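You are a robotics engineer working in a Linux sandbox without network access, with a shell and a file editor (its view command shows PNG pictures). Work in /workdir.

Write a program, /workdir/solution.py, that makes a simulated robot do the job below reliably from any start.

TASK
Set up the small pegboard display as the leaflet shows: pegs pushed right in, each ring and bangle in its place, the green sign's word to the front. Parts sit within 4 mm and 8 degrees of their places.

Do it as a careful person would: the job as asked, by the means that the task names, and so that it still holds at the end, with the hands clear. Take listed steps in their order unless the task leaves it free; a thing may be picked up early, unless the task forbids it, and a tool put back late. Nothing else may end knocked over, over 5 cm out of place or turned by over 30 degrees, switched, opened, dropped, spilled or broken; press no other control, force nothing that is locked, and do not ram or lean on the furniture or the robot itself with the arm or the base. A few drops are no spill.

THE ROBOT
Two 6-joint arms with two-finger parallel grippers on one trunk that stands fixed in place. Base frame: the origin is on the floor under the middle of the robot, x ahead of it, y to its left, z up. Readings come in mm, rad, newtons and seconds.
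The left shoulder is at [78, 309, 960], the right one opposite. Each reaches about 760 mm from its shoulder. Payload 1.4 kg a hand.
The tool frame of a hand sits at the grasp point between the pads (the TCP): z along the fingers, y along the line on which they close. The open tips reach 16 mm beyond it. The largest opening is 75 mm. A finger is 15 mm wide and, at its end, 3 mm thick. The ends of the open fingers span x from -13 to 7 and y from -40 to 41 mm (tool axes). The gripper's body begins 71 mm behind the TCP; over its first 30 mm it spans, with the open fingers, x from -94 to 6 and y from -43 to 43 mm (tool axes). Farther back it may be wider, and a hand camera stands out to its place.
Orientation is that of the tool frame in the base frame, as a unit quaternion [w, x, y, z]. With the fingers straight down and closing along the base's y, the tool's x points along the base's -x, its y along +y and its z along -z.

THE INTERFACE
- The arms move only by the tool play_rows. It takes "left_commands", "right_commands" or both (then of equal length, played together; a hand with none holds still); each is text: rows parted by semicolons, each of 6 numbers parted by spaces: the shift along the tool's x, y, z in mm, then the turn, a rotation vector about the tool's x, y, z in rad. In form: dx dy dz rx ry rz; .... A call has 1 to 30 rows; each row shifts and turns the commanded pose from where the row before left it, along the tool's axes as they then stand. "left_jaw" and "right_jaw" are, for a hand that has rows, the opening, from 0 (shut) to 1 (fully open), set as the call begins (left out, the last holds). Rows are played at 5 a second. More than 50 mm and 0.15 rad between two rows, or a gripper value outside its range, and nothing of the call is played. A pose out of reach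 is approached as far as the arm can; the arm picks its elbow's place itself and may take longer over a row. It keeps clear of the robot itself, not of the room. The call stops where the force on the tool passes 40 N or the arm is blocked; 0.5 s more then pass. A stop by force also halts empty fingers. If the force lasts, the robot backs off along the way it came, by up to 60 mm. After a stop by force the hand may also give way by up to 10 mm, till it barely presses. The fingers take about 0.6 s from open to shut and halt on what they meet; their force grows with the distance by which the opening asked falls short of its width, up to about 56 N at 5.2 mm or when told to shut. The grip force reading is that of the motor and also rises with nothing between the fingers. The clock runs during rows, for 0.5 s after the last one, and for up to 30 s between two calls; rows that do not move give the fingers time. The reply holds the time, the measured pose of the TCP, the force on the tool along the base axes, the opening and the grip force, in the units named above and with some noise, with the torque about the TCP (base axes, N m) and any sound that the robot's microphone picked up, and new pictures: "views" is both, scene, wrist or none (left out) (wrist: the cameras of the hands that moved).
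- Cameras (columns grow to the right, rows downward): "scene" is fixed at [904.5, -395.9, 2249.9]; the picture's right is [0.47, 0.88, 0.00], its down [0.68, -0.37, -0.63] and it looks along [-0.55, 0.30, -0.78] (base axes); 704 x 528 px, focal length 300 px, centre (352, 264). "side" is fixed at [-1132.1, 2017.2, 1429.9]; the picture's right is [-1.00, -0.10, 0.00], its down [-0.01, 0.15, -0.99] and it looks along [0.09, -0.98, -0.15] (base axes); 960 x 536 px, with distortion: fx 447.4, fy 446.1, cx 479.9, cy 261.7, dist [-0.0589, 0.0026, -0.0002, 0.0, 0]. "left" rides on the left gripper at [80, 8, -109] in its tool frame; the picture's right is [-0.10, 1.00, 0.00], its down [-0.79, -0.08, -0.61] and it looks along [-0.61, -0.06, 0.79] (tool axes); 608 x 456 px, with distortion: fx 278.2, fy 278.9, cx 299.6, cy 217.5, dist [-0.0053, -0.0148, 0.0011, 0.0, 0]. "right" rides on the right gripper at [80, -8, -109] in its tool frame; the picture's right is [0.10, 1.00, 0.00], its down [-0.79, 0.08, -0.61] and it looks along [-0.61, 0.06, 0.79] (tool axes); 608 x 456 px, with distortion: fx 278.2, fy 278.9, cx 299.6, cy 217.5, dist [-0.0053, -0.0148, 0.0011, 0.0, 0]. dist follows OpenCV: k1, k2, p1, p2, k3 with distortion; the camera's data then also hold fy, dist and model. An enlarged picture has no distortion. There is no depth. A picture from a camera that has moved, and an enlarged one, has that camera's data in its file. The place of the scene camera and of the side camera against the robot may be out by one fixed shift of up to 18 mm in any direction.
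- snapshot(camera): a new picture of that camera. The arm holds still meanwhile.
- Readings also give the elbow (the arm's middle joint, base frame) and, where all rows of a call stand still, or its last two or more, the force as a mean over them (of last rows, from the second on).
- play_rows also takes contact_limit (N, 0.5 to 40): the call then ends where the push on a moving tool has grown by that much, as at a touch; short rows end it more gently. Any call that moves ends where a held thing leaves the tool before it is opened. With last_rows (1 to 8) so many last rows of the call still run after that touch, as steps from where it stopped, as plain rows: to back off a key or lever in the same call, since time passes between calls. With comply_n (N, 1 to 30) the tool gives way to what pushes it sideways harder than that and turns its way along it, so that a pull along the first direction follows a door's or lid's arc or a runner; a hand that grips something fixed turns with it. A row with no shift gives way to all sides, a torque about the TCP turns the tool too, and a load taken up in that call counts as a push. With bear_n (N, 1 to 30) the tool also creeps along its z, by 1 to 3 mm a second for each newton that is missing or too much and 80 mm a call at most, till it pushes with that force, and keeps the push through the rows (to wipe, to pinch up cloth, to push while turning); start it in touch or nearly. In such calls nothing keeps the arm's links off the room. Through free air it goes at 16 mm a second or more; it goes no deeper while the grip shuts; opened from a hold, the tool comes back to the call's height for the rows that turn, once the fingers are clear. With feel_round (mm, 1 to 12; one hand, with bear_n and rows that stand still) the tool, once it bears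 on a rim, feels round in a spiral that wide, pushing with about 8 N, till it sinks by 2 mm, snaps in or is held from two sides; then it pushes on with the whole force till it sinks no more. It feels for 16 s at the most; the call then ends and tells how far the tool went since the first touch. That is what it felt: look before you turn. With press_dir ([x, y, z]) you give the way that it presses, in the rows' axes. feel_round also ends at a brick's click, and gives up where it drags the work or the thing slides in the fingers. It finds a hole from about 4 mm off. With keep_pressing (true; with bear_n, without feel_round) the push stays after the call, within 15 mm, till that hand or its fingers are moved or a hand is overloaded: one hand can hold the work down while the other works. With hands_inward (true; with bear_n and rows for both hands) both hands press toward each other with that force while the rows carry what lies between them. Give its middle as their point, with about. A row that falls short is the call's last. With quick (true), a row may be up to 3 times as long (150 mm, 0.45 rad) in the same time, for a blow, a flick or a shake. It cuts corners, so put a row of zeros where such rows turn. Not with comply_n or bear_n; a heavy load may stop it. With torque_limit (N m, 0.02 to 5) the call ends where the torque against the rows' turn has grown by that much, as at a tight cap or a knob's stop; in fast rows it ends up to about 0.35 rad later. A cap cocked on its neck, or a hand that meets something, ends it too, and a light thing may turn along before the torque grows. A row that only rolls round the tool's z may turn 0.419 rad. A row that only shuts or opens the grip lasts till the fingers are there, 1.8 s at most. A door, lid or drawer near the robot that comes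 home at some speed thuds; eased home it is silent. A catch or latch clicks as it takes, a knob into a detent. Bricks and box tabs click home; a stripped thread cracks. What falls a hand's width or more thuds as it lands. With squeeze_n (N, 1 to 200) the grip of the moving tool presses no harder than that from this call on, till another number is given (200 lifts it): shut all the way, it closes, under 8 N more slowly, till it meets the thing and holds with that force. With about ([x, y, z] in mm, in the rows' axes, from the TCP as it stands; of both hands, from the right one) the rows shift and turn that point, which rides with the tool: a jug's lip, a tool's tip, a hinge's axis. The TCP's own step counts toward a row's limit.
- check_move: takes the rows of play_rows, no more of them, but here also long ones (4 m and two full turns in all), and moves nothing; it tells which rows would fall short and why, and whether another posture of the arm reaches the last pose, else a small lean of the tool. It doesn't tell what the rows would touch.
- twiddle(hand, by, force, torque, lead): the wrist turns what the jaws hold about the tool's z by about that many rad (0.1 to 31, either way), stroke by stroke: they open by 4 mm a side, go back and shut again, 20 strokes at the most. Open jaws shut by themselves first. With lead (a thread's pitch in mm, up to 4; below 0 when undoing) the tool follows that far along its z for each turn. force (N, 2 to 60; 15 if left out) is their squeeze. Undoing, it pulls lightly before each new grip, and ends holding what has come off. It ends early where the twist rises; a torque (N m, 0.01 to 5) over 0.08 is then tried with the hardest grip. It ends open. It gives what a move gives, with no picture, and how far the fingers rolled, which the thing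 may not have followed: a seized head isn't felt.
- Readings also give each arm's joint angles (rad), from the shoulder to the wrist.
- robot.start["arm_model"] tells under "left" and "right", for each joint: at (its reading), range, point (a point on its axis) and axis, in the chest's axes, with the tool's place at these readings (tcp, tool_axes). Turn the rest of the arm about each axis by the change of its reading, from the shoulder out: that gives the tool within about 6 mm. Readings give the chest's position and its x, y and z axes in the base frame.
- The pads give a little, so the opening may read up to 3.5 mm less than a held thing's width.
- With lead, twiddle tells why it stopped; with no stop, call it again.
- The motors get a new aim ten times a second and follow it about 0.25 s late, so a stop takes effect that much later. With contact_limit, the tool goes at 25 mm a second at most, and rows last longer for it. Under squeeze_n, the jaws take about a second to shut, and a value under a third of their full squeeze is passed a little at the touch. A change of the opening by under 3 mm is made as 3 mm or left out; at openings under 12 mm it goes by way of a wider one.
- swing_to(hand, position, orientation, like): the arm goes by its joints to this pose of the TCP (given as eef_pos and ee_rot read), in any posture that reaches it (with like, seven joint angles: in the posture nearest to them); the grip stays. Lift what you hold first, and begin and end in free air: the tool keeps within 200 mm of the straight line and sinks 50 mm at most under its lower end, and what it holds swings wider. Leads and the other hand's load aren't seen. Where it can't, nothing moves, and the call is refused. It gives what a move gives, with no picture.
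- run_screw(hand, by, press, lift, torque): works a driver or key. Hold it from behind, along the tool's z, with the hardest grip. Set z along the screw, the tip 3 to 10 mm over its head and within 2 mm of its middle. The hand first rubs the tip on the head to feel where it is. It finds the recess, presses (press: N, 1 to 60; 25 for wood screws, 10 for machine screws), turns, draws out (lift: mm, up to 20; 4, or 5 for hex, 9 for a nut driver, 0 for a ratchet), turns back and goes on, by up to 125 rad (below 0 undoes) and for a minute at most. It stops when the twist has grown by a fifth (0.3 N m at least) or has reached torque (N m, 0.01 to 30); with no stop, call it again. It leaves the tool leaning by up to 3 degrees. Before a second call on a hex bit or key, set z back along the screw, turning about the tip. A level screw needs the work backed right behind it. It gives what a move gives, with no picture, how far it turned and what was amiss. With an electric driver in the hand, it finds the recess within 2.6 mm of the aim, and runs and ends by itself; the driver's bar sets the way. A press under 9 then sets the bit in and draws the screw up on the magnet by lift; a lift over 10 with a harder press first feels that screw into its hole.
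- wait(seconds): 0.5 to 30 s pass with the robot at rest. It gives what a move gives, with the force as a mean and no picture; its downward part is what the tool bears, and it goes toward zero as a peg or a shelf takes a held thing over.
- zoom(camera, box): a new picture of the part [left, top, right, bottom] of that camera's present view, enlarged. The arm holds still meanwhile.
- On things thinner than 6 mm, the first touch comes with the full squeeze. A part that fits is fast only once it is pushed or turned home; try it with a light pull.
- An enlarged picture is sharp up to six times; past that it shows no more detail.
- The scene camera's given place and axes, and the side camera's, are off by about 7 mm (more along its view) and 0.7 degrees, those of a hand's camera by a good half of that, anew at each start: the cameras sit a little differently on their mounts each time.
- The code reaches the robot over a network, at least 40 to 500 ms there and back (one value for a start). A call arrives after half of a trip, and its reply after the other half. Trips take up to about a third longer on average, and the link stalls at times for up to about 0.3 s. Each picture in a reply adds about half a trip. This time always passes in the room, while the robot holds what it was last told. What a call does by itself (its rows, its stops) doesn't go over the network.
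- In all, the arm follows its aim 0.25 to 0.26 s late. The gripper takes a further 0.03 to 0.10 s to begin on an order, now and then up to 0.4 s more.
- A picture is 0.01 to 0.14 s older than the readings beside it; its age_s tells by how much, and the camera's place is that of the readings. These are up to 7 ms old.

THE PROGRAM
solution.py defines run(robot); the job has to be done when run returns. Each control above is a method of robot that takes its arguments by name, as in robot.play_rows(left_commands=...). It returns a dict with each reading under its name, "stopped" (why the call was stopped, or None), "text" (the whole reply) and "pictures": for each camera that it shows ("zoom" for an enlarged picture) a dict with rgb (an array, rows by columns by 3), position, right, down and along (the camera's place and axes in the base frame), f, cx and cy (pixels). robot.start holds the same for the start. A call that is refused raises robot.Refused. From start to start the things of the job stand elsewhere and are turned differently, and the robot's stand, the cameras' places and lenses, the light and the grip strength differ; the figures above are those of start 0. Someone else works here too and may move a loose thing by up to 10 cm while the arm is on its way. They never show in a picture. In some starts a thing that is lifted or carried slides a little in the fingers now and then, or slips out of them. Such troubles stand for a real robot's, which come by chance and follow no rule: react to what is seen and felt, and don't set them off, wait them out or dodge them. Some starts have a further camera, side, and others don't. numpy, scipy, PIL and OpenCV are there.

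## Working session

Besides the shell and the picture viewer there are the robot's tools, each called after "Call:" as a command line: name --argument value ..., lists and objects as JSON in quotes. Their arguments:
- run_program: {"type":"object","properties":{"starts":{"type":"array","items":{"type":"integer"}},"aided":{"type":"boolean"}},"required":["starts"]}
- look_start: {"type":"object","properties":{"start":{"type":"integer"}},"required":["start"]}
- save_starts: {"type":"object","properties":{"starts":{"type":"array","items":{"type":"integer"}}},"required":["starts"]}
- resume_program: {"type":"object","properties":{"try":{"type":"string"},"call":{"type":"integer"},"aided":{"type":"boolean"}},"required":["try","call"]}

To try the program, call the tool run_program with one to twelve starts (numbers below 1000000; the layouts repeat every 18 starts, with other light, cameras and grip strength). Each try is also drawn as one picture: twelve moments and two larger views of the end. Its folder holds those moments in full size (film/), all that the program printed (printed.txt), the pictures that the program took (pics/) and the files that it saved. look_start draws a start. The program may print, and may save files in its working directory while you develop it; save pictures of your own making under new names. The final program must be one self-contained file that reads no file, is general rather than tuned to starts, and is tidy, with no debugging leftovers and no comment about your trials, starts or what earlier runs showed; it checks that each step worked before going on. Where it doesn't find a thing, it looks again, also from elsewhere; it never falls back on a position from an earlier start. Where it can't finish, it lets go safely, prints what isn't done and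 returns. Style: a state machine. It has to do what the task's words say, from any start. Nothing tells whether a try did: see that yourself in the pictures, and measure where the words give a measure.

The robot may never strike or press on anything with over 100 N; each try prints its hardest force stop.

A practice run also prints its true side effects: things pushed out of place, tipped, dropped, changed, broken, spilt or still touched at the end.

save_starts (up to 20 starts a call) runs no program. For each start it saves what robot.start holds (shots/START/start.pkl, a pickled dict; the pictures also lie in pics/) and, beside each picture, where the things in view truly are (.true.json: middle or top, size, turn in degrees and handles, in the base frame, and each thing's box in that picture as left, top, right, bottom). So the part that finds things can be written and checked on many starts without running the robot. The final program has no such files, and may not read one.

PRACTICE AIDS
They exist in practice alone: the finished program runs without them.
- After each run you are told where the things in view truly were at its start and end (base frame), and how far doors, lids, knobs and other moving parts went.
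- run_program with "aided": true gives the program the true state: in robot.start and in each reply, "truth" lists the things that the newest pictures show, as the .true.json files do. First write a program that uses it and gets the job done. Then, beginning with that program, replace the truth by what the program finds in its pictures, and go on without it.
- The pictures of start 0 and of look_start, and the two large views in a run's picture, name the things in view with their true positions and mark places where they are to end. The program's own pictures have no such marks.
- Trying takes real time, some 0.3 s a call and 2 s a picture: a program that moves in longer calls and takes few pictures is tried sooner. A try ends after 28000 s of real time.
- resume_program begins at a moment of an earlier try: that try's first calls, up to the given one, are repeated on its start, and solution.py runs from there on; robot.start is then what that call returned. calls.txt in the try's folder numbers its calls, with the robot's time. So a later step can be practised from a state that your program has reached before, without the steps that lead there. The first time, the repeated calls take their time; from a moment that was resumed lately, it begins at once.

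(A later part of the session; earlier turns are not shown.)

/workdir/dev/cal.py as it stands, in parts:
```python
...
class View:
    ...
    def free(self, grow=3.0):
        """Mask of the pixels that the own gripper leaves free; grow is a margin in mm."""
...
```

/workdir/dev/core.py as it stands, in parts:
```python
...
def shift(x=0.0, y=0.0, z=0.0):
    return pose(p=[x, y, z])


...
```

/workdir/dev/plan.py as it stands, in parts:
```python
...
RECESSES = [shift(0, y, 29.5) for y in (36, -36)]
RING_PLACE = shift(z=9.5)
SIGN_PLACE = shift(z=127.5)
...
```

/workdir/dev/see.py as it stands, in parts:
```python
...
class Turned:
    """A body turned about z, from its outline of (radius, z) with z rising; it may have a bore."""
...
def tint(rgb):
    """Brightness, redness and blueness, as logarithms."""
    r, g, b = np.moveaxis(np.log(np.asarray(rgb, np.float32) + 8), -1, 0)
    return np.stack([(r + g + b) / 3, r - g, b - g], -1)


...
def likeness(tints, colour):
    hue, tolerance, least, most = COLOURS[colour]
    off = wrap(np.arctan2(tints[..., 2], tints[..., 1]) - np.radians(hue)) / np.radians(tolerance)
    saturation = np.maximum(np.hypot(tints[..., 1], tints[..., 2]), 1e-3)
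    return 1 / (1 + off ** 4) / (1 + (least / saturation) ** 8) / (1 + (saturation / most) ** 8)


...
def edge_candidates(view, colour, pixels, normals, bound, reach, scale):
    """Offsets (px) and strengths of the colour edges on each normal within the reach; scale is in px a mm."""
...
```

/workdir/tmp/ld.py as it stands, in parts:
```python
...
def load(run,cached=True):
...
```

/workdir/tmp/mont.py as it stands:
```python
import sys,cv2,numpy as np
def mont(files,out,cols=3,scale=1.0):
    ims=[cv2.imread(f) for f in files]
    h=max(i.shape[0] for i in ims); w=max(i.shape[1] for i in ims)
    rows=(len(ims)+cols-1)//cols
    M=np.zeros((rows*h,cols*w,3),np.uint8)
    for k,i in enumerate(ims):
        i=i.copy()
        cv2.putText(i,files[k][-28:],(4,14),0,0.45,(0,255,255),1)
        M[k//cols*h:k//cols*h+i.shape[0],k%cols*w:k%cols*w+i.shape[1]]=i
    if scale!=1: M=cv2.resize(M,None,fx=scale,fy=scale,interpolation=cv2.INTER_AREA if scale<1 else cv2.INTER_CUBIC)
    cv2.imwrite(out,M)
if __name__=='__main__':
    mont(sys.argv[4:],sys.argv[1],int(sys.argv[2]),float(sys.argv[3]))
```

View /workdir/runs/051_start11/film.png

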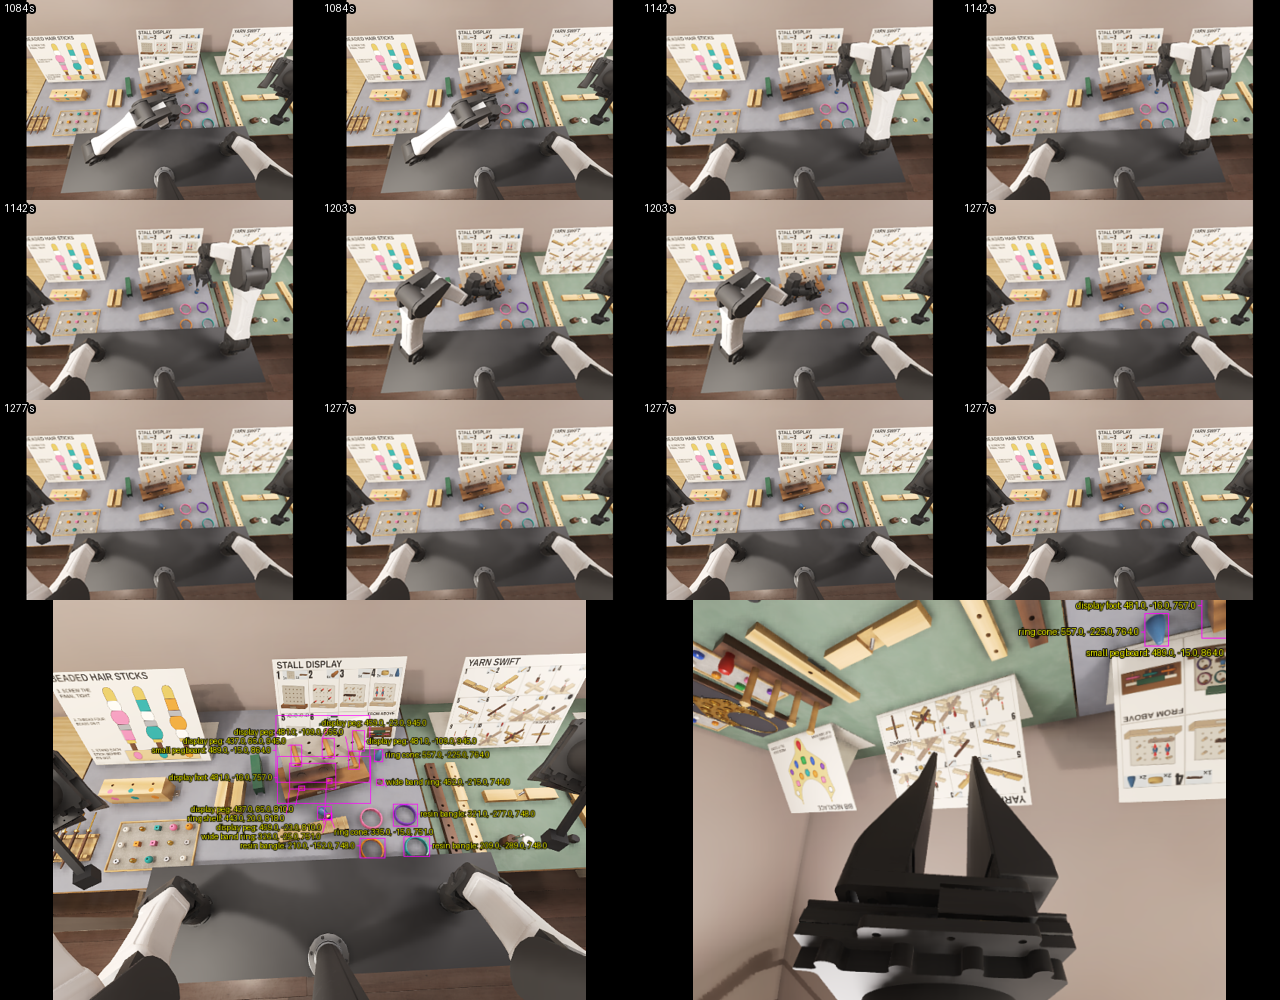

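```bash
cd /workdir; python3 tmp/mont.py tmp/m.jpg 3 0.8 runs/051_start11/s06{32,46,53,63,66,72}.jpg; cat dev/see.py; cat tmp/ov.py tmp/ov2.py
```

```text
from cal import *
#BEGIN


# ---------------------------------------------------------------- shapes of the parts

def circle(centre, u, v, radius, n):
    """Points and tangents of a circle in the plane of the unit vectors u and v."""
    a = (np.arange(n) + 0.5)[:, None] * 2 * np.pi / n
    return centre + radius * (np.cos(a) * u + np.sin(a) * v), np.cos(a) * v - np.sin(a) * u


class Block:
    """A box about its middle, less some boxes (middle, half size) and bores (middle, axis, radius, half length)."""

    def __init__(self, size, cuts=(), bores=(), spacing=4.0):
        self.half, self.bores = np.array(size) / 2, bores
        self.cuts = [(np.array(c, float), np.array(h, float)) for c, h in cuts]
        points, tangents = [], []
        for middle, half in [(np.zeros(3), self.half)] + self.cuts:
            low, high = np.maximum(middle - half, -self.half), np.minimum(middle + half, self.half)
            for k, (along, u, v) in enumerate(np.roll(np.eye(3), -k, 0) for k in range(3)):
                n = max(3, int((high - low)[k] / spacing))
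                line = (low[k] + (high - low)[k] * (np.arange(n) + 0.5) / n)[:, None] * along
                for corner in (a * u + b * v for a in (low, high) for b in (low, high)):
                    around = sum(self.inside(line + corner + 0.2 * (a * u + b * v)) * 1 for a in (-1, 1) for b in (-1, 1))
                    points.append((line + corner)[around % 2 == 1])
                    tangents.append(np.tile(along, (len(points[-1]), 1)))
        for middle, axis, radius, length in bores:
            along, u, v = np.roll(np.eye(3), -axis, 0)
            for end in (-1, 1):
                if abs(middle[axis] + end * length) >= self.half[axis]:
                    centre = np.array(middle) * (1 - along) + end * along * self.half
                    for found, part in zip((points, tangents), circle(centre, u, v, radius, 12 + int(radius))):
                        found.append(part)
        self.points, self.tangents = np.vstack(points), np.vstack(tangents)

    def inside(self, p):
        solid = np.all(np.abs(p) < self.half, -1)
        for middle, half in self.cuts:
            solid &= np.any(np.abs(p - middle) > half, -1)
        candidates = p[solid]
        kept = np.ones(len(candidates), bool)
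        for middle, axis, radius, length in self.bores:
            d = (candidates - middle) ** 2
            kept &= (d[:, axis] > length ** 2) | (d.sum(1) - d[:, axis] > radius ** 2)
        solid[solid] = kept
        return solid

    def edges(self, eye):
        return self.points, self.tangents, np.ones(len(self.points), bool)


class Turned:
    """A body turned about z, from its outline of (radius, z) with z rising; it may have a bore."""

    def __init__(self, outline, bore=0.0, creases=()):
        self.r, self.z = np.array(outline, float).T
        self.bore, self.half = bore, np.array([self.r.max(), self.r.max(), self.z.max()])
        rims = list(outline) + ([(bore, self.z[0]), (bore, self.z[-1])] if bore else [])
        circles = [circle([0, 0, z], np.eye(3)[0], np.eye(3)[1], r, 28 + int(r)) for r, z in rims]
        self.points, self.tangents = (np.vstack(part) for part in zip(*circles))
        self.sharp = np.concatenate([[k in creases or k >= len(outline)] * len(c[0]) for k, c in enumerate(circles)])

    def inside(self, p):
        r = np.hypot(p[..., 0], p[..., 1])
        return (r < np.interp(p[..., 2], self.z, self.r, 0, 0)) & (r > self.bore)

    def edges(self, eye):
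        z = np.arange(self.z[0] + 0.4, self.z[-1], 1.5)
        r = np.interp(z, self.z, self.r)
        slope = (np.interp(z + 0.05, self.z, self.r) - r) / 0.05
        c = (r - slope * (z - eye[2])) / max(np.hypot(eye[0], eye[1]), 1e-6)
        z, r, slope, c = (np.tile(v[np.abs(c) < 1], 2) for v in (z, r, slope, c))
        a = np.arctan2(eye[1], eye[0]) + np.arccos(c) * np.repeat([-1, 1], len(c) // 2)
        points = np.c_[r * np.cos(a), r * np.sin(a), z]
        tangents = unit(np.c_[slope * np.cos(a), slope * np.sin(a), np.ones(len(a))])
        return np.vstack([self.points, points]), np.vstack([self.tangents, tangents]), np.r_[self.sharp, z > 1e9]


HOLES = {(row, column): np.array([0.0, 90.0 - 45 * column, 82.5 - 45 * row]) for row in range(4) for column in range(5)}
FOOT = Block((125, 300, 34), [((8.25, 0, 17), (9.4, 130.7, 28))], spacing=5.0)
BOARD = Block((18, 260, 235), bores=[(h, 0, 5.0, 10) for h in HOLES.values()], spacing=8.0)
SHELF = Block((50, 140, 17), [((0, y, -8.5), (30, 7.7, 7)) for y in (-45, 45)],
              [((0, y, 8.5), 2, 15.8, 3) for y in (-36, 36)], 3.0)
SIGN = Block((31.5, 140, 44), [((0, 0, -22), (9.5, 80, 12))], spacing=3.0)
PEG = Turned([(6.3, -39), (9, -36), (9, -32), (7, -30.2), (7, 21.3), (4.9, 21.5), (4.9, 37.4), (3.6, 38.8)], 0, (0, 1, 2))
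CONE = Turned([(13, -24), (14, -23), (14, -13), (4.5, 22), (1.2, 24)])
RING = Turned([(10.6, -4.5), (11.4, -2.2), (11.4, 2.2), (10.6, 4.5)], 9.0, (3, 0))
BANGLE = Turned([(34, -8), (35.7, -4.3), (36.8, -1.2), (36.8, 1.2), (35.7, 4.3), (34, 8)], 31.3, (0, 5))


# ---------------------------------------------------------------- fitting a shape to pictures

def tint(rgb):
    """Brightness, redness and blueness, as logarithms."""
    r, g, b = np.moveaxis(np.log(np.asarray(rgb, np.float32) + 8), -1, 0)
    return np.stack([(r + g + b) / 3, r - g, b - g], -1)


# Hue and its tolerance in degrees, least and greatest saturation, against the grey of the mat.
COLOURS = {"foot": (-58, 14, 0.36, 0.8), "board": (-60, 22, 0.09, 0.27), "peg": (-51, 9, 0.36, 0.85),
           "pine": (-63, 12, 0.25, 0.7), "shelf": (-39, 12, 0.2, 0.55), "cone": (146, 18, 0.22, 2.0),
           "gold": (-62, 14, 0.15, 0.8), "orange": (-61, 12, 0.55, 3.0), "pink": (22, 16, 0.25, 3.0),
           "purple": (58, 16, 0.3, 3.0), "teal": (-175, 16, 0.3, 3.0), "green": (-148, 18, 0.15, 2.0)}


def likeness(tints, colour):
    hue, tolerance, least, most = COLOURS[colour]
    off = wrap(np.arctan2(tints[..., 2], tints[..., 1]) - np.radians(hue)) / np.radians(tolerance)
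    saturation = np.maximum(np.hypot(tints[..., 1], tints[..., 2]), 1e-3)
    return 1 / (1 + off ** 4) / (1 + (least / saturation) ** 8) / (1 + (saturation / most) ** 8)


def balance(views):
    """Takes each camera's grey from the mat."""
    grid = ground(220, 700, -350, 250, 6, TABLE)
    for arm in {v.arm for v in views}:
        tints = np.vstack([tint(v.sample(v.rgb, grid))[v.sample(v.open, grid) > 250] for v in views if v.arm is arm])
        bins, counts = np.unique((tints[:, 1:] / 0.04).round(), axis=0, return_counts=True)
        arm.grey = np.median(tints[np.abs(tints[:, 1:] - 0.04 * bins[counts.argmax()]).max(1) < 0.06], 0)


def hidden(eye, points, boxes):
    return np.any([box.hides(eye, points) for box in boxes] + [np.zeros(len(points), bool)], 0)


def outline(shape, T, view, boxes):
    """Visible edge points of a shape: places, pixels, normals in the picture, and whether they bound the shape."""
    eye = apply(inv(T), view.eye)
    points, tangents, sharp = shape.edges(eye)
    world = apply(T, points)
    pixels = view.project(world)
    keep = np.all((pixels > 3) & (pixels < view.size - 4), 1) & ~hidden(view.eye, world, boxes)
    keep[keep] = view.open[tuple(pixels[keep].astype(int).T[::-1])] > 0
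    back = unit(eye - points)
    keep &= np.linalg.norm(np.cross(back, tangents), axis=1) > 0.25
    points, tangents, sharp, back = points[keep], tangents[keep], sharp[keep], back[keep]
    across = unit(np.cross(back, tangents))
    steps = np.geomspace(0.4, 2 * shape.half.max(), 16)[:, None, None]
    front = np.array([shape.inside(points + s * 0.2 * across + steps * back).any(0) for s in (-1, 1)])
    behind = np.array([shape.inside(points + s * 0.2 * across - np.r_[0 * steps[:1], steps] * back).any(0) for s in (-1, 1)])
    body = front | behind
    bound = body[0] != body[1]
    keep = bound | (sharp & ~front.all(0) & body[0])
    across *= np.where(body[1] & bound, -1, 1)[:, None]
    points, across, tangents = points[keep], across[keep], tangents[keep]
    pixels = view.project(apply(T, points))
    along = unit(view.project(apply(T, points + 0.1 * tangents)) - pixels)
    normals = along[:, ::-1] * [1, -1]
    normals *= np.sign((normals * (view.project(apply(T, points + 0.1 * across)) - pixels)).sum(1))[:, None]
    return points, pixels, normals, bound[keep]


def edge_candidates(view, colour, pixels, normals, bound, reach, scale):
    """Offsets (px) and strengths of the colour edges on each normal within the reach; scale is in px a mm."""
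    step = max(0.7, reach / 28)
    s = np.arange(-int(reach / step) - 4, int(reach / step) + 5) * step
    image = view.blurred(step * 0.7)
    lines = 0
    for side in (-1.2 * step, 0, 1.2 * step):
        at = ((pixels + side * normals[:, ::-1] * [1, -1])[:, None] + s[:, None] * normals[:, None]).astype(np.float32)
        lines = lines + cv2.remap(image, at[..., 0], at[..., 1], cv2.INTER_LINEAR, borderMode=cv2.BORDER_REPLICATE) / 3
    change = np.linalg.norm(lines[:, 2:] - lines[:, :-2], axis=-1)
    like = np.maximum(likeness(tint(lines) - view.arm.grey, colour), 0.7 * (colour == "board") * (lines.min(-1) > 215))
    peak, before, after = change[:, 3:-3], change[:, 2:-4], change[:, 4:-2]
    offsets = s[4:-4] + step * 0.5 * (before - after) / np.minimum(before + after - 2 * peak, -1e-6) * (peak >= before) * (peak > after)
    inner, outer = np.maximum(like[:, :-8], like[:, 2:-6]), like[:, 8:]
    if colour == "cone":
        # The glossy cone mirrors the mat along its outline and shows its own colour only farther in.
        deep = (pixels[:, None] - scale * np.array([[2.0], [4.0], [6.0]]) * normals[:, None]).astype(np.float32)
        deep = tint(cv2.remap(image, deep[..., 0], deep[..., 1], cv2.INTER_LINEAR)) - view.arm.grey
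        inner = np.maximum(inner, 0.8 * likeness(deep, colour).max(1, keepdims=True))
    belongs = np.where(bound[:, None], 0.3 * inner + 0.7 * np.clip(inner - outer, 0, 1), 0.6 * np.maximum(inner, outer))
    contrast = peak / (lines[:, 4:-4].mean(-1) + 40)
    strength = contrast ** 2 / (contrast ** 2 + 0.07 ** 2) * (belongs + 0.03) * (peak >= before) * (peak > after)
    return offsets, strength


class Fit:
    """A fitted pose, the share of the outline that the pictures bear out, and how much outline was in view."""

    def __init__(self, T, support, seen, spread):
        self.pose, self.support, self.seen, self.spread = T, support, seen, spread


def fit(shape, colour, start, views, freedom, reach=6.0, boxes=(), frame=None):
    """Moves a shape from its starting pose until its edges lie on those of the pictures.

    freedom: standard deviations (mm, degrees) of the pose along and about the axes of the frame.
    A seventh unknown lets the whole outline swell or shrink, as bright parts of a picture spill over dark ones."""
    frame = start if frame is None else frame
    prior = np.diag(1 / np.r_[freedom[:3], np.radians(freedom[3:]), 0.4] ** 2)
    axes, T, total = frame[:3, :3], start, np.zeros(6)
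    for search in (reach, reach / 2, min(reach / 4, 1.5), 0.0):
        pivot = apply(T @ inv(start), frame[:3, 3])
        rows, candidates = [], []
        for view in views:
            points, pixels, normals, bound = outline(shape, T, view, boxes)
            if len(points) < 5:
                continue
            world = apply(T, points)
            slope = np.stack([((view.project(world + 0.1 * a) - pixels) * normals).sum(1) / 0.1 for a in np.eye(3)], 1)
            scale = np.median(np.linalg.norm(slope, axis=1))
            grain = max(0.8, 0.14 * scale)
            wide = max(search * scale, 4 * grain)
            offsets, strength = edge_candidates(view, colour, pixels, normals, bound, wide, scale)
            best = np.argsort(-strength, 1)[:, :5]
            rows.append(np.c_[slope @ axes, np.cross(world - pivot, slope) @ axes, bound] / grain)
            candidates.append([np.take_along_axis(offsets, best, 1) / grain, np.take_along_axis(strength, best, 1),
                               np.full((len(points), 1), wide / grain)])
        if not rows:
            return Fit(start, 0.0, 0, np.array(freedom, float))
        J = np.vstack(rows)
        offsets, strength, wide = (np.vstack(part) for part in zip(*candidates))
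        step = np.zeros(7)
        for narrow in np.geomspace(0.5, 0.18, 10):
            sigma = np.maximum(wide * narrow, 0.9)
            weight = strength * np.exp(-0.5 * ((offsets - (J @ step)[:, None]) / sigma) ** 2)
            share = weight / (weight.sum(1, keepdims=True) + 0.12)
            w = share.sum(1) / sigma[:, 0] ** 2 / 4
            aim = (share * offsets).sum(1) / (share.sum(1) + 1e-9)
            H = J.T @ (J * w[:, None]) + prior
            step = np.linalg.solve(H, J.T @ (w * aim) - prior @ np.r_[total, 0])
        total += step[:6]
        T = pose(rot(axes @ step[3:6]), pivot + axes @ step[:3]) @ pose(p=-pivot) @ T
    near = np.abs(offsets - (J @ step)[:, None]) < 2
    spread = np.sqrt(np.diag(np.linalg.inv(H)))[:6] * [1, 1, 1, 57.3, 57.3, 57.3]
    return Fit(T, float(np.mean((strength * near).max(1) > 0.2)), len(J), spread)
"overlay enlarged: ov.py out scale files"
from lg import *
def over(d,T=None,shape=None,k=4,pad=14):
    v=d['view']; shape=shape or d['args'][0]; T=d['pose'] if T is None else T
    p,px,n,b=outline(shape,T,v,d['args'][6] if len(d['args'])>6 else ())
    lo=np.maximum(px.min(0)-pad,0).astype(int); hi=np.minimum(px.max(0)+pad,v.size).astype(int)
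    im=cv2.resize(v.rgb[lo[1]:hi[1],lo[0]:hi[0],::-1],None,fx=k,fy=k,interpolation=cv2.INTER_CUBIC)
    im=(255*(im/255.)**0.7).astype(np.uint8)
    for u in (px-lo+.5)*k-.5: cv2.circle(im,(int(u[0]*8),int(u[1]*8)),10,(0,255,0),-1,cv2.LINE_AA,3)
    return im
def row(ims,out):
    h=max(i.shape[0] for i in ims); cv2.imwrite(out,np.hstack([np.pad(i,((0,h-i.shape[0]),(0,4),(0,0))) for i in ims]))
if __name__=='__main__':
    row([over(sighting(p),k=float(sys.argv[2])) for p in sys.argv[3:]],sys.argv[1])
"refit and overlay: ov2.py out scale files"
from ov import *
ims=[]
for p in sys.argv[3:]:
    d=sighting(p); a=list(d['args']); a[0]=KINDS[d['kind']][0]; a[3]=[d['view']]; f=fit(*a); ims.append(over(d,f.pose,a[0],k=float(sys.argv[2])))
row(ims,sys.argv[1])
```

View /workdir/tmp/m.jpg

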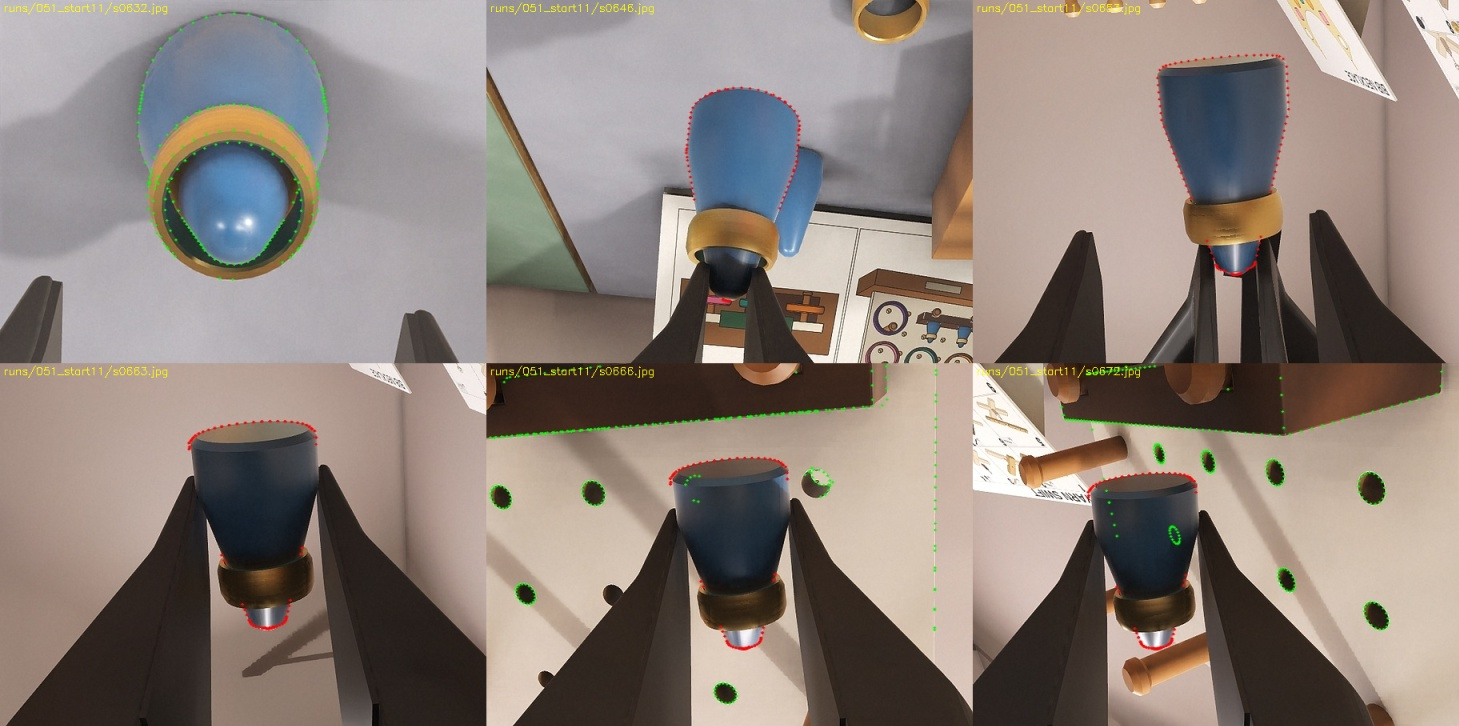

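```bash
cd /workdir; sed -n 1,75p dev/cal.py; cat dev/find.py; cat tmp/lg.py tmp/rf.py
```

```text
from core import *
#BEGIN


# ---------------------------------------------------------------- pictures

class View:
    """A picture of a hand camera with the arm's state at that moment."""

    def __init__(self, arm, picture):
        self.arm, self.read, self.way, self.gap = arm, arm.read, arm.way, arm.gap
        self.effort = arm.effort(arm.read)
        self.rgb = np.ascontiguousarray(picture["rgb"][..., :3])
        self.size = np.array(self.rgb.shape[1::-1])
        self.f = np.array([picture["f"], picture.get("fy", picture["f"])])
        self.centre = np.array([picture["cx"], picture["cy"]])
        self.dist = np.array(picture.get("dist", np.zeros(5)), float)
        self.wobble, self.blurs = np.zeros(6), {}
        self.place()
        self.open = self.free()

    def blurred(self, sigma):
        sigma = max(round(sigma * 2) / 2, 0.5)
        if sigma not in self.blurs:
            self.blurs = {sigma: cv2.GaussianBlur(self.rgb.astype(np.float32), (0, 0), sigma)}
        return self.blurs[sigma]

    def place(self):
        self.q = self.read + self.arm.error(self.read, self.way, self.effort) + self.wobble
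        self.tool = forward(self.arm.base, self.q)
        self.pose = self.tool @ self.arm.mount
        self.eye = self.pose[:3, 3]

    def project(self, points):
        """Pixels of points in the base frame; points behind the camera land far outside."""
        local = (np.asarray(points) - self.eye) @ self.pose[:3, :3]
        x = local[..., :2] / np.maximum(local[..., 2:], 1e-3)
        r = np.minimum((x ** 2).sum(-1, keepdims=True), 2.5)
        k1, k2, p1, p2, _ = self.dist
        cross = 2 * x[..., :1] * x[..., 1:]
        x = x * (1 + k1 * r + k2 * r * r) + cross * [p1, p2] + (r + 2 * np.minimum(x * x, 2.5)) * [p2, p1]
        return x * self.f + self.centre

    def normalised(self, pixels):
        K = np.array([[self.f[0], 0, self.centre[0]], [0, self.f[1], self.centre[1]], [0, 0, 1]])
        return cv2.undistortPoints(np.reshape(pixels, (-1, 1, 2)).astype(float), K, self.dist)[:, 0]

    def rays(self, pixels):
        return unit(np.c_[self.normalised(pixels), np.ones(len(pixels))] @ self.pose[:3, :3].T)

    def on_plane(self, pixels, z):
        rays = self.rays(pixels)
        return self.eye + rays * ((z - self.eye[2]) / np.minimum(rays[:, 2], -1e-3))[:, None]

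    def free(self, grow=3.0):
        """Mask of the pixels that the own gripper leaves free; grow is a margin in mm."""
        mask = np.full(self.rgb.shape[:2], 255, np.uint8)
        half = self.gap / 2
        tip = [(6, 0, 16), (6, 3.5, 16), (-7, 0, 16), (-7, 3.5, 16)]
        neck = [(6, 0, -10), (6, 8, -10), (-21, 0, -10), (-21, 6, -10)]
        waist = [(6, 0, -34), (6, 14, -34), (-40, 0, -34), (-40, 10, -34)]
        root = [(6, 0, -52), (6, 22, -52), (-63, 0, -52), (-63, 18, -52), (6, 28, -71), (-94, 0, -60), (-94, 28, -71)]
        solids = [[(x, s * (half + y), z) for x, y, z in part] for s in (-1, 1)
                  for part in (tip + neck, neck + waist, waist + root)]
        solids.append([(x, y, z) for x in (6, -94) for y in (-half - 28, half + 28) for z in (-61, -78)])
        solids.append([(x, y, z) for x in (6, -94) for y in (-45, 45) for z in (-71, -105)])
        solids.append([(x, y, z) for x in (-12, -94) for y in (-34, 34) for z in (-91, -150)])
        corners = grow * np.array([(x, y, z) for x in (-1, 1) for y in (-1, 1) for z in (-1, 1)])
        for solid in solids:
            points = apply(self.tool, (np.array(solid)[:, None] + corners).reshape(-1, 3))
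            hull = cv2.convexHull(np.clip(self.project(points), -2e4, 2e4).round().astype(np.int32))
            cv2.fillConvexPoly(mask, hull, 0)
        return mask

    def sample(self, image, points, border=0):
from see import *
#BEGIN


# ---------------------------------------------------------------- finding the parts

FLAT = np.eye(4)
# Shape, colour, period of the turn about the vertical in degrees, and the ways it may lie: (orientation, height).
KINDS = {"foot": (FOOT, "foot", 180, [(FLAT, 17.0)]),
         "board": (BOARD, "board", 180, [(FLAT, 125.0)]),
         "shelf": (SHELF, "shelf", 180, [(FLAT, 8.5)]),
         "sign": (SIGN, "green", 180, [(FLAT, 22.0)]),
         "peg": (PEG, "peg", 360, [(turn("y", 90), 19.0)]),
         "cone": (CONE, "cone", 0, [(FLAT, 24.0)]),
         "ring": (RING, "gold", 0, [(FLAT, 4.5)])}
KINDS.update({colour: (BANGLE, colour, 0, [(FLAT, 8.0)]) for colour in ("orange", "teal", "pink", "purple")})
COUNTS = {"peg": 6, "cone": 2, "ring": 2}
BENCH = (160, 860, -480, 520)
CELL = 2.0


def votes(picture, grid, views, boxes=(), steep=2):
    """Mean, over the views that see them, of a picture's values at the points of a grid."""
    total, weights = 0.0, 0.0
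    for view in views:
        weight = (view.sample(view.open, grid) > 250) * np.abs(unit(grid - view.eye)[..., 2]) ** steep
        if len(boxes):
            weight[weight > 0] *= ~hidden(view.eye, grid[weight > 0], boxes)
        if weight.any():
            total, weights = total + weight * view.sample(picture(view), grid), weights + weight
    return (total / (weights + 0.012 * len(views)) + 0 * grid[..., 0]).astype(np.float32)


def coloured(colour):
    return lambda view: likeness(tint(view.blurred(0.5)) - view.arm.grey, colour).astype(np.float32)


def holed(view):
    """Dark spots on the board's colour."""
    image = view.blurred(1.0)
    closed = cv2.morphologyEx(image, cv2.MORPH_CLOSE, np.ones((17, 17), np.uint8))
    around = cv2.erode(likeness(tint(closed) - view.arm.grey, "board"), np.ones((9, 9), np.uint8))
    return (np.clip((tint(closed) - tint(image))[..., 0] / 0.3, 0, 1) * around).astype(np.float32)


def stencil(shape, T):
    """Weights that score a shape's outline from above: positive on it, negative round it."""
    n = int((np.linalg.norm(shape.half) + 10) / CELL)
    grid = ground(-n * CELL, n * CELL + 1, -n * CELL, n * CELL + 1, CELL, 0)
    body = np.any([shape.inside(apply(inv(T), grid + z * UP)) for z in (-0.7 * shape.half.min(), 0, 3)], 0)
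    away = cv2.distanceTransform(np.uint8(~body), cv2.DIST_L2, 3) * CELL
    rim = (away > 2.5) & (away < 9)
    return (body / body.sum() - rim / rim.sum()).astype(np.float32)


def peaks(scores, poses, grid, count, half):
    """The best poses by a stack of score maps, one map for each orientation."""
    best, which, found = scores.max(0), scores.argmax(0), []
    for _ in range(count):
        at = np.unravel_index(best.argmax(), best.shape)
        found.append((float(best[at]), moved(poses[which[at]], grid[at] * [1, 1, 0])))
        best[Box(found[-1][1], half).distance(grid + found[-1][1][2, 3] * UP) < 12] = -1
    return found


def guesses(kind, views, area, count, boxes=()):
    """Rough poses of things of a kind within an area of the bench, with their scores."""
    shape, colour, period, ways = KINDS[kind]
    grid = ground(*area, CELL, 0)
    scores, poses = [], []
    for way, height in ways:
        turns = [shift(z=TABLE + height) @ turn("z", yaw) @ way for yaw in np.arange(-period / 2, period / 2 + 1e-6, 4)]
        if kind == "board":
            heights = {hole[2] for hole in HOLES.values()}
            maps = [votes(holed, grid + (TABLE + height + z) * UP, views, boxes, 0) for z in heights]
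            vote = sum(cv2.GaussianBlur(cv2.dilate(m, np.ones((3, 3))), (0, 0), 2) for m in maps) / len(maps)
            for T in turns:
                steps = [(T[:3, :3] @ HOLES[0, column])[:2] / CELL for column in range(5)]
                scores.append(sum(np.roll(vote, step.round().astype(int), (0, 1)) for step in steps) / 5)
        else:
            level = TABLE + height + {"foot": 12, "sign": 16, "cone": -18}.get(kind, 1)
            vote = votes(coloured(colour), grid + level * UP, views, boxes)
            scores += [cv2.filter2D(vote, -1, stencil(shape, pose(T[:3, :3])), borderType=cv2.BORDER_CONSTANT) for T in turns]
        poses += turns
    taken = np.any([box.distance(grid + (TABLE + 12) * UP) < 6 + shape.half.min() for box in boxes], 0)
    return peaks(np.array(scores) - taken, poses, grid, count, shape.half)


def refine(kind, T, views, boxes=(), reach=6.0, level=True):
    """Fits a thing that lies on the bench, from a rough pose."""
    shape, colour = KINDS[kind][:2]
    lift, lean = (1.0, 0.5) if level else (8.0, 2.0)
    freedom = [reach, reach, lift, lean, lean, 5.0]
    if kind == "board":
        return fit(shape, colour, T, views, [reach, reach, max(lift, 2), lean, 5.0, 5.0], reach, boxes)
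    return fit(shape, colour, T, views, freedom, reach, boxes, pose(p=T[:3, 3]))


def find(kind, views, area=BENCH, count=1, boxes=(), level=True):
    """Fits of the things of a kind that the views show in an area, the most trustworthy first."""
    shape, fits = KINDS[kind][0], []
    for score, T in guesses(kind, views, area, count + 6, boxes):
        if score < 0.2 or len(fits) > count + 1 - sum(f.support > 0.8 for f in fits) // count:
            break
        starts = [T]
        if kind in ("foot", "peg"):
            starts.append(moved(turn("z", 180) @ pose(T[:3, :3]), T[:3, 3]))
        if kind in ("sign", "shelf"):
            starts += [T @ shift(y=y) for y in (-10, 10)]
        if kind == "board":
            T = T @ shift(x=9 * np.sign(sum(T[:3, 0] @ (T[:3, 3] - v.eye) for v in views)))
            starts = [T @ shift(y=y) @ turn("y", lean) for y in (-45, 0, 45) for lean in (-3, 3)]
        best = max((refine(kind, S, views, boxes, 6.0 if level else 10.0, level) for S in starts), key=lambda f: f.support)
        best.score = score
        if not level or abs(best.pose[2, 3] - T[2, 3]) < 6:
            fits.append(best)
    fits.sort(key=lambda f: -f.support - f.score)
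    return [f for n, f in enumerate(fits)
            if all(np.linalg.norm(f.pose[:3, 3] - g.pose[:3, 3]) > shape.half.min() + 8 for g in fits[:n])]


def reframe(M, views):
    """Moves the whole calibrated frame."""
    for arm in {v.arm for v in views}:
        arm.base = M @ arm.base
    for view in views:
        view.place()


def lettering(T, side, views, boxes):
    """Contrast of the print on one face of the sign; an unseen face gets a value between blank and printed."""
    y, z = np.meshgrid(np.arange(-58.0, 59), np.arange(-9.0, 13))
    face = apply(T, np.stack([0 * y + side * SIGN.half[0], y, z], -1))
    total, weights = 0.027 * 0.005, 0.005
    for view in views:
        back = view.eye - face.mean((0, 1))
        detail = side * (back @ T[:3, 0]) / (back @ back) * view.f[0]
        seen = (view.sample(view.open, face) > 250) & ~hidden(view.eye, face.reshape(-1, 3), boxes).reshape(y.shape)
        if detail > 0.1 and seen.mean() > 0.6:
            light = tint(view.sample(view.rgb, face))[..., 0]
            marks = cv2.GaussianBlur(light - cv2.blur(light, (15, 1)), (0, 0), 1.3)
            total, weights = total + detail ** 2 * marks[seen].std(), weights + detail ** 2
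    return total / weights


def level_by(things):
    """The move of the frame that puts fitted things (kind, pose) at their heights over a level bench."""
    points = np.array([T[:3, 3] for _, T in things])
    middle = points.mean(0)
    rows = np.c_[np.ones(len(points)), points[:, 1] - middle[1], middle[0] - points[:, 0]]
    short = TABLE + np.array([KINDS[kind][3][0][1] for kind, _ in things]) - points[:, 2]
    rise, *tilt = least_squares(lambda x: rows @ x - short, np.zeros(3), loss="cauchy", f_scale=0.7).x
    return pose(rot(np.r_[tilt, 0]), middle + rise * UP) @ pose(p=-middle)


def inventory(views):
    """Levels the calibrated frame and finds the kit: a list of (kind, pose)."""
    feet = find("foot", views, level=False)
    if not feet:
        return []
    F = feet[0].pose
    reframe(shift(*F[:2, 3], TABLE + 17) @ turn("z", yaw_of(F)) @ inv(F), views)
    things, boxes = [], []
    for kind in KINDS:
        for found in find(kind, views, BENCH, COUNTS.get(kind, 1), boxes)[:COUNTS.get(kind, 1)]:
            if found.support > 0.45:
                things.append((kind, found.pose))
                boxes += [Box(found.pose, KINDS[kind][0].half)] * (kind in ("foot", "board"))

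    def refined(level):
        return [(kind, refine(kind, T, views, boxes * (kind not in ("foot", "board")), 3.0, level).pose) for kind, T in things]

    M = level_by([thing for thing in refined(False) if thing[0] != "board"])
    reframe(M, views)
    things, boxes = [(kind, M @ T) for kind, T in things], [Box(M @ box.pose, box.half) for box in boxes]
    return [(kind, faced(T, views, boxes) if kind == "sign" else T) for kind, T in refined(True)]


def faced(T, views, boxes):
    """The pose of the sign, turned so that its word is on the front face."""
    return T @ turn("z", 180) if lettering(T, 1, views, boxes) > lettering(T, -1, views, boxes) else T


def matted(view):
    tints = tint(view.blurred(1.0)) - view.arm.grey
    return np.float32((np.hypot(tints[..., 1], tints[..., 2]) < 0.075) & (tints[..., 0] < 0.22))
"offline access to a run: job state at a mark and arm poses at calls"
import sys; sys.path.insert(0,'/workdir/dev')
from dbg import *
import os
def at(run,call):
    f='/workdir/runs/'+run
    m=max(int(x[:-4]) for x in os.listdir(f+'/marks') if int(x[:-4])<=call)
    j,state,E,start=unmark(f,m); return j,state,E,m
def replay(run,c0,c1):
    j,state,E,m=at(run,c0)
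    for e in pickle.load(open('/workdir/runs/%s/log.pkl'%run,'rb')):
        if m<e['n']<=c1:
            if 'left_eef_pos' in e['r']:
                for a in j.arms: a.update(e['r'])
            if e['n']>=c0: yield e,j

def sighting(path):
    d=pickle.load(open(path,'rb')); v=d['view']; v.rgb=cv2.imdecode(v.rgb,1); v.open=cv2.imdecode(v.open,0); return d
def views_of(run):
    f='/workdir/runs/'+run; log=pickle.load(open(f+'/log.pkl','rb')); pics=sorted(glob.glob(f+'/pics/*.json'),key=lambda p:int(os.path.basename(p).split('_')[0]))
    shots=[e for e in log if e['name'] in('zoom','snapshot')]; out={}
    for e,p in zip(shots,pics[-len(shots):]):
        for e2,j in replay(run,e['n']-1,e['n']): pass
        d=json.load(open(p)); d['rgb']=cv2.imread(p[:-4]+'png')[...,::-1]
        out[e['n']]=View(next(a for a in j.arms if a.name==e['kw']['camera']),d),j
    return out
"refit saved sightings: rf.py run glob"
from lg import *
for p in sorted(glob.glob('/workdir/runs/%s/sights/%s.pkl'%tuple(sys.argv[1:3])),key=lambda p:int(os.path.basename(p).split('_')[0])):
    d=sighting(p); a=list(d['args']); a[3]=[d['view']]; f=fit(*a); t=d['truth']
    e=lambda T: apply(d['E'],T[:3,3])-t['centre'] if t else ''
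    print(os.path.basename(p),'start',e(a[2]),'old',e(d['pose']),'new',e(f.pose),'%.2f'%f.support,f.spread)
```

```bash
cd /workdir; export OMP_NUM_THREADS=1 OPENBLAS_NUM_THREADS=1
python3 - <<'E'
import re
s=open('dev/cal.py').read()
s=s.replace('''    def free(self, grow=3.0):
        """Mask of the pixels that the own gripper leaves free; grow is a margin in mm."""''','''    def free(self):
        """Mask of the pixels that the own gripper leaves free."""''')
s=s.replace("corners = grow * np.array([(x, y, z) for x in (-1, 1) for y in (-1, 1) for z in (-1, 1)])","corners = np.array([(x, y, z) for x in (-3, 3) for y in (-1.5, 1.5) for z in (-3, 3)])")
open('dev/cal.py','w').write(s)
s=open('dev/see.py').read()
s=s.replace("(4.5, 22), (1.2, 24)])","(4.5, 22), (1.2, 24)], 0, (0,))")
open('dev/see.py','w').write(s)
s=open('tmp/lg.py').read()
s=s.replace("v.open=cv2.imdecode(v.open,0)","v.open=v.free()")
open('tmp/lg.py','w').write(s)
s=open('tmp/rf.py').read()
s=s.replace("a[3]=[d['view']];","a[3]=[d['view']]; a[0]=KINDS[d['kind']][0];")
open('tmp/rf.py','w').write(s)
E
grep -n "free(" dev/*.py | grep -v "def free\|free(q\|free(ends\|free(vias"
cd tmp; python3 rf.py 051_start11 '6[3-7]*_cone'; python3 ov2.py m.jpg 2 ../runs/051_start11/sights/{653,663,666}_cone.pkl
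```

```text
dev/cal.py:20:        self.open = self.free()
dev/cal.py:93:    mask = cv2.erode((view.sample(view.free(9.0), grid) > 250) * steep * np.uint8(255), np.ones((9, 9), np.uint8))
632_cone.pkl start [2.12 0.13 0.5 ] old [ 1.09 -0.31  0.76] new [ 1.09 -0.31  0.76] 0.84 [0.27 0.05 0.69 0.13 0.26 5.  ]
636_cone.pkl start [ 1.09 -0.31  0.76] old [-0.06  0.58  0.25] new [-0.06  0.58  0.25] 0.97 [0.9  0.08 0.75 0.21 0.45 4.99]
639_cone.pkl start [-0.06  0.58  0.25] old [ 1.83  1.04 -0.61] new [ 1.83  1.04 -0.61] 1.00 [0.57 0.05 0.39 0.15 0.44 4.99]
646_cone.pkl start [ 1.14 -0.28 -0.35] old [ 1.54  0.99 -0.02] new [ 1.6   1.03 -0.05] 0.94 [0.61 0.22 0.93 1.02 1.05 1.14]
649_cone.pkl start [-0.25  0.64  0.51] old [-0.19  0.94  0.41] new [-0.22  1.03  0.36] 0.92 [0.6  0.18 0.91 1.01 1.03 1.13]
653_cone.pkl start [-0.    1.07  0.61] old [1.06 0.35 0.36] new [ 1.11 -0.1   0.73] 0.68 [0.65 0.04 0.12 0.16 0.3  1.5 ]
663_cone.pkl start [0.16 0.41 0.44] old [0.5  0.75 0.06] new [0.64 0.72 0.35] 0.12 [0.45 0.11 0.67 1.46 0.45 0.55]
666_cone.pkl start [ 0.3  -0.27  0.28] old [ 0.2   0.11 -0.12] new [-0.01  0.26  0.1 ] 0.23 [0.4  0.09 0.64 1.46 0.38 0.49]
669_cone.pkl start [ 0.46 -0.45  0.38] old [ 0.35 -0.05 -0.02] new [0.07 0.13 0.18] 0.25 [0.38 0.08 0.61 1.46 0.35 0.46]
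672_cone.pkl start [1.09 0.78 0.19] old [ 1.35  1.09 -0.21] new [1.46 1.24 0.12] 0.14 [0.5  0.12 0.75 1.46 0.48 0.56]
675_cone.pkl start [0.46 0.4  0.16] old [ 0.77  0.72 -0.2 ] new [0.7  1.02 0.04] 0.13 [0.43 0.1  0.65 1.46 0.41 0.53]
678_cone.pkl start [ 0.53 -0.09  0.48] old [0.78 0.21 0.05] new [0.7  0.58 0.29] 0.14 [0.47 0.11 0.73 1.46 0.45 0.55]
```

View /workdir/tmp/m.jpg

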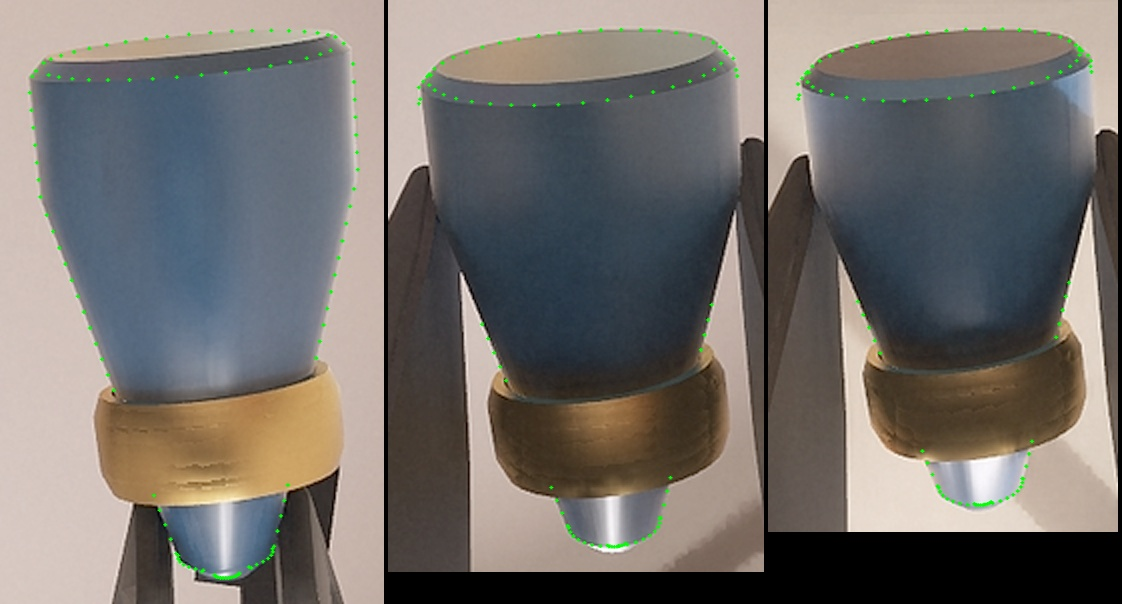

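```bash
cd /workdir; export OMP_NUM_THREADS=1 OPENBLAS_NUM_THREADS=1
python3 - <<'E'
s=open('dev/see.py').read()
old=s[s.index("        # The glossy cone mirrors"):s.index("    belongs = np.where")]
new='''        # The glossy cone mirrors the room along its outline and shows its own colour only farther in.
        deep = (0.6 * pixels + 0.4 * pixels.mean(0))[None].astype(np.float32)
        deep = tint(cv2.remap(image, deep[..., 0], deep[..., 1], cv2.INTER_LINEAR)) - view.arm.grey
        inner = np.maximum(inner, 0.8 * np.percentile(likeness(deep, colour), 75))
'''
s=s.replace(old,new)
s=s.replace("def edge_candidates(view, colour, pixels, normals, bound, reach, scale):","def edge_candidates(view, colour, pixels, normals, bound, reach):")
s=s.replace(' within the reach; scale is in px a mm."""',' within the reach."""')
s=s.replace("bound, wide, scale)","bound, wide)")
s=s.replace("r, 28 + int(r)) for r, z in rims]","r, min(int(4 + 4 * r), 28 + int(r))) for r, z in rims]")
s=s.replace("CONE = Turned([(13, -24), (14, -23), (14, -13), (4.5, 22), (1.2, 24)], 0, (0,))","CONE = Turned([(12.6, -24), (14, -22.6), (14, -13), (4.5, 22), (1.2, 24)], 0, (0,))")
open('dev/see.py','w').write(s)
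s=open('dev/plan.py').read()
s=s.replace("RING_PLACE = shift(z=9.5)","RING_PLACE = shift(z=12.0)")
open('dev/plan.py','w').write(s)
E
cd tmp; python3 rf.py 051_start11 '6[1-7]*_cone'; python3 rf.py 051_start11 '632_ring'; python3 ov2.py m.jpg 2 ../runs/051_start11/sights/{653,663,666}_cone.pkl; grep -n "place\|Place" ../shots/11/pics/*scene*true.json | head -5; python3 - <<'E'
import pickle
log=pickle.load(open('/workdir/runs/051_start11/log.pkl','rb'))
for e in log:
    t=e['r'].get('truth')
    if t and e['n'] in (632,639,653,666):
        print(e['n'],[(x['name'],x.get('centre')) for x in t if 'ring' in x['name']])
E
```

```text
617_cone.pkl start [ 0.09 -0.05  0.88] old [0.95 0.67 0.54] new [0.9  0.67 0.58] 0.98 [0.3  0.05 0.76 0.14 0.22 5.  ]
620_cone.pkl start [0.95 0.67 0.54] old [1.12 0.13 0.5 ] new [1.03 0.12 0.53] 1.00 [0.32 0.11 0.67 0.34 0.47 5.  ]
632_cone.pkl start [2.12 0.13 0.5 ] old [ 1.09 -0.31  0.76] new [ 1.01 -0.32  0.88] 1.00 [0.27 0.05 0.66 0.13 0.24 5.  ]
636_cone.pkl start [ 1.09 -0.31  0.76] old [-0.06  0.58  0.25] new [-0.08  0.58  0.27] 1.00 [0.88 0.08 0.75 0.21 0.45 4.99]
639_cone.pkl start [-0.06  0.58  0.25] old [ 1.83  1.04 -0.61] new [ 0.97  1.   -0.19] 1.00 [0.59 0.05 0.42 0.16 0.45 4.99]
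646_cone.pkl start [ 1.14 -0.28 -0.35] old [ 1.54  0.99 -0.02] new [ 1.14  0.94 -0.09] 0.99 [0.64 0.25 0.97 1.03 1.14 1.14]
649_cone.pkl start [-0.25  0.64  0.51] old [-0.19  0.94  0.41] new [-0.12  0.38  0.53] 1.00 [0.63 0.24 0.94 1.03 1.12 1.14]
653_cone.pkl start [-0.    1.07  0.61] old [1.06 0.35 0.36] new [ 0.99  1.1  -0.02] 0.95 [0.67 0.04 0.11 0.15 0.29 1.5 ]
663_cone.pkl start [0.16 0.41 0.44] old [0.5  0.75 0.06] new [0.47 1.41 0.07] 0.02 [0.37 0.09 0.58 1.46 0.37 0.43]
666_cone.pkl start [ 0.3  -0.27  0.28] old [ 0.2   0.11 -0.12] new [-0.6   0.31 -0.1 ] 0.79 [0.35 0.08 0.55 1.46 0.31 0.41]
669_cone.pkl start [ 0.46 -0.45  0.38] old [ 0.35 -0.05 -0.02] new [-0.47  0.13 -0.01] 0.75 [0.33 0.07 0.52 1.46 0.29 0.39]
672_cone.pkl start [1.09 0.78 0.19] old [ 1.35  1.09 -0.21] new [ 0.88  1.82 -0.21] 0.74 [0.39 0.08 0.61 1.46 0.35 0.4 ]
675_cone.pkl start [0.46 0.4  0.16] old [ 0.77  0.72 -0.2 ] new [ 0.46  1.24 -0.05] 0.69 [0.34 0.07 0.53 1.46 0.3  0.39]
678_cone.pkl start [ 0.53 -0.09  0.48] old [0.78 0.21 0.05] new [0.11 0.87 0.02] 0.80 [0.37 0.07 0.58 1.46 0.33 0.4 ]
632_ring.pkl start [ 1.06 -0.32 -3.74] old [ 1.76 -0.29 -1.01] new [ 1.76 -0.29 -1.01] 0.83 [0.24 0.05 0.57 0.6  0.71 0.1 ]
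632 [('ring shelf', [443.0, 20.0, 818.0]), ('ring cone', [557.0, -225.0, 764.0]), ('wide band ring', [506.0, -228.0, 744.0]), ('ring cone', [439.0, -259.0, 764.0]), ('wide band ring', [439.0, -259.0, 774.0])]
639 [('ring shelf', [443.0, 20.0, 818.0]), ('ring cone', [557.0, -225.0, 764.0]), ('wide band ring', [506.0, -228.0, 744.0]), ('ring cone', [439.0, -259.0, 764.0]), ('wide band ring', [439.0, -259.0, 774.0])]
653 [('ring shelf', [443.0, 20.0, 818.0]), ('ring cone', [557.0, -225.0, 764.0]), ('wide band ring', [452.0, -215.0, 744.0]), ('ring cone', [363.0, -115.0, 864.0]), ('wide band ring', [363.0, -114.0, 874.0])]
666 [('ring shelf', [443.0, 20.0, 818.0]), ('ring cone', [557.0, -225.0, 764.0]), ('wide band ring', [452.0, -215.0, 744.0]), ('ring cone', [389.0, 45.0, 858.0]), ('wide band ring', [388.0, 45.0, 868.0])]
```

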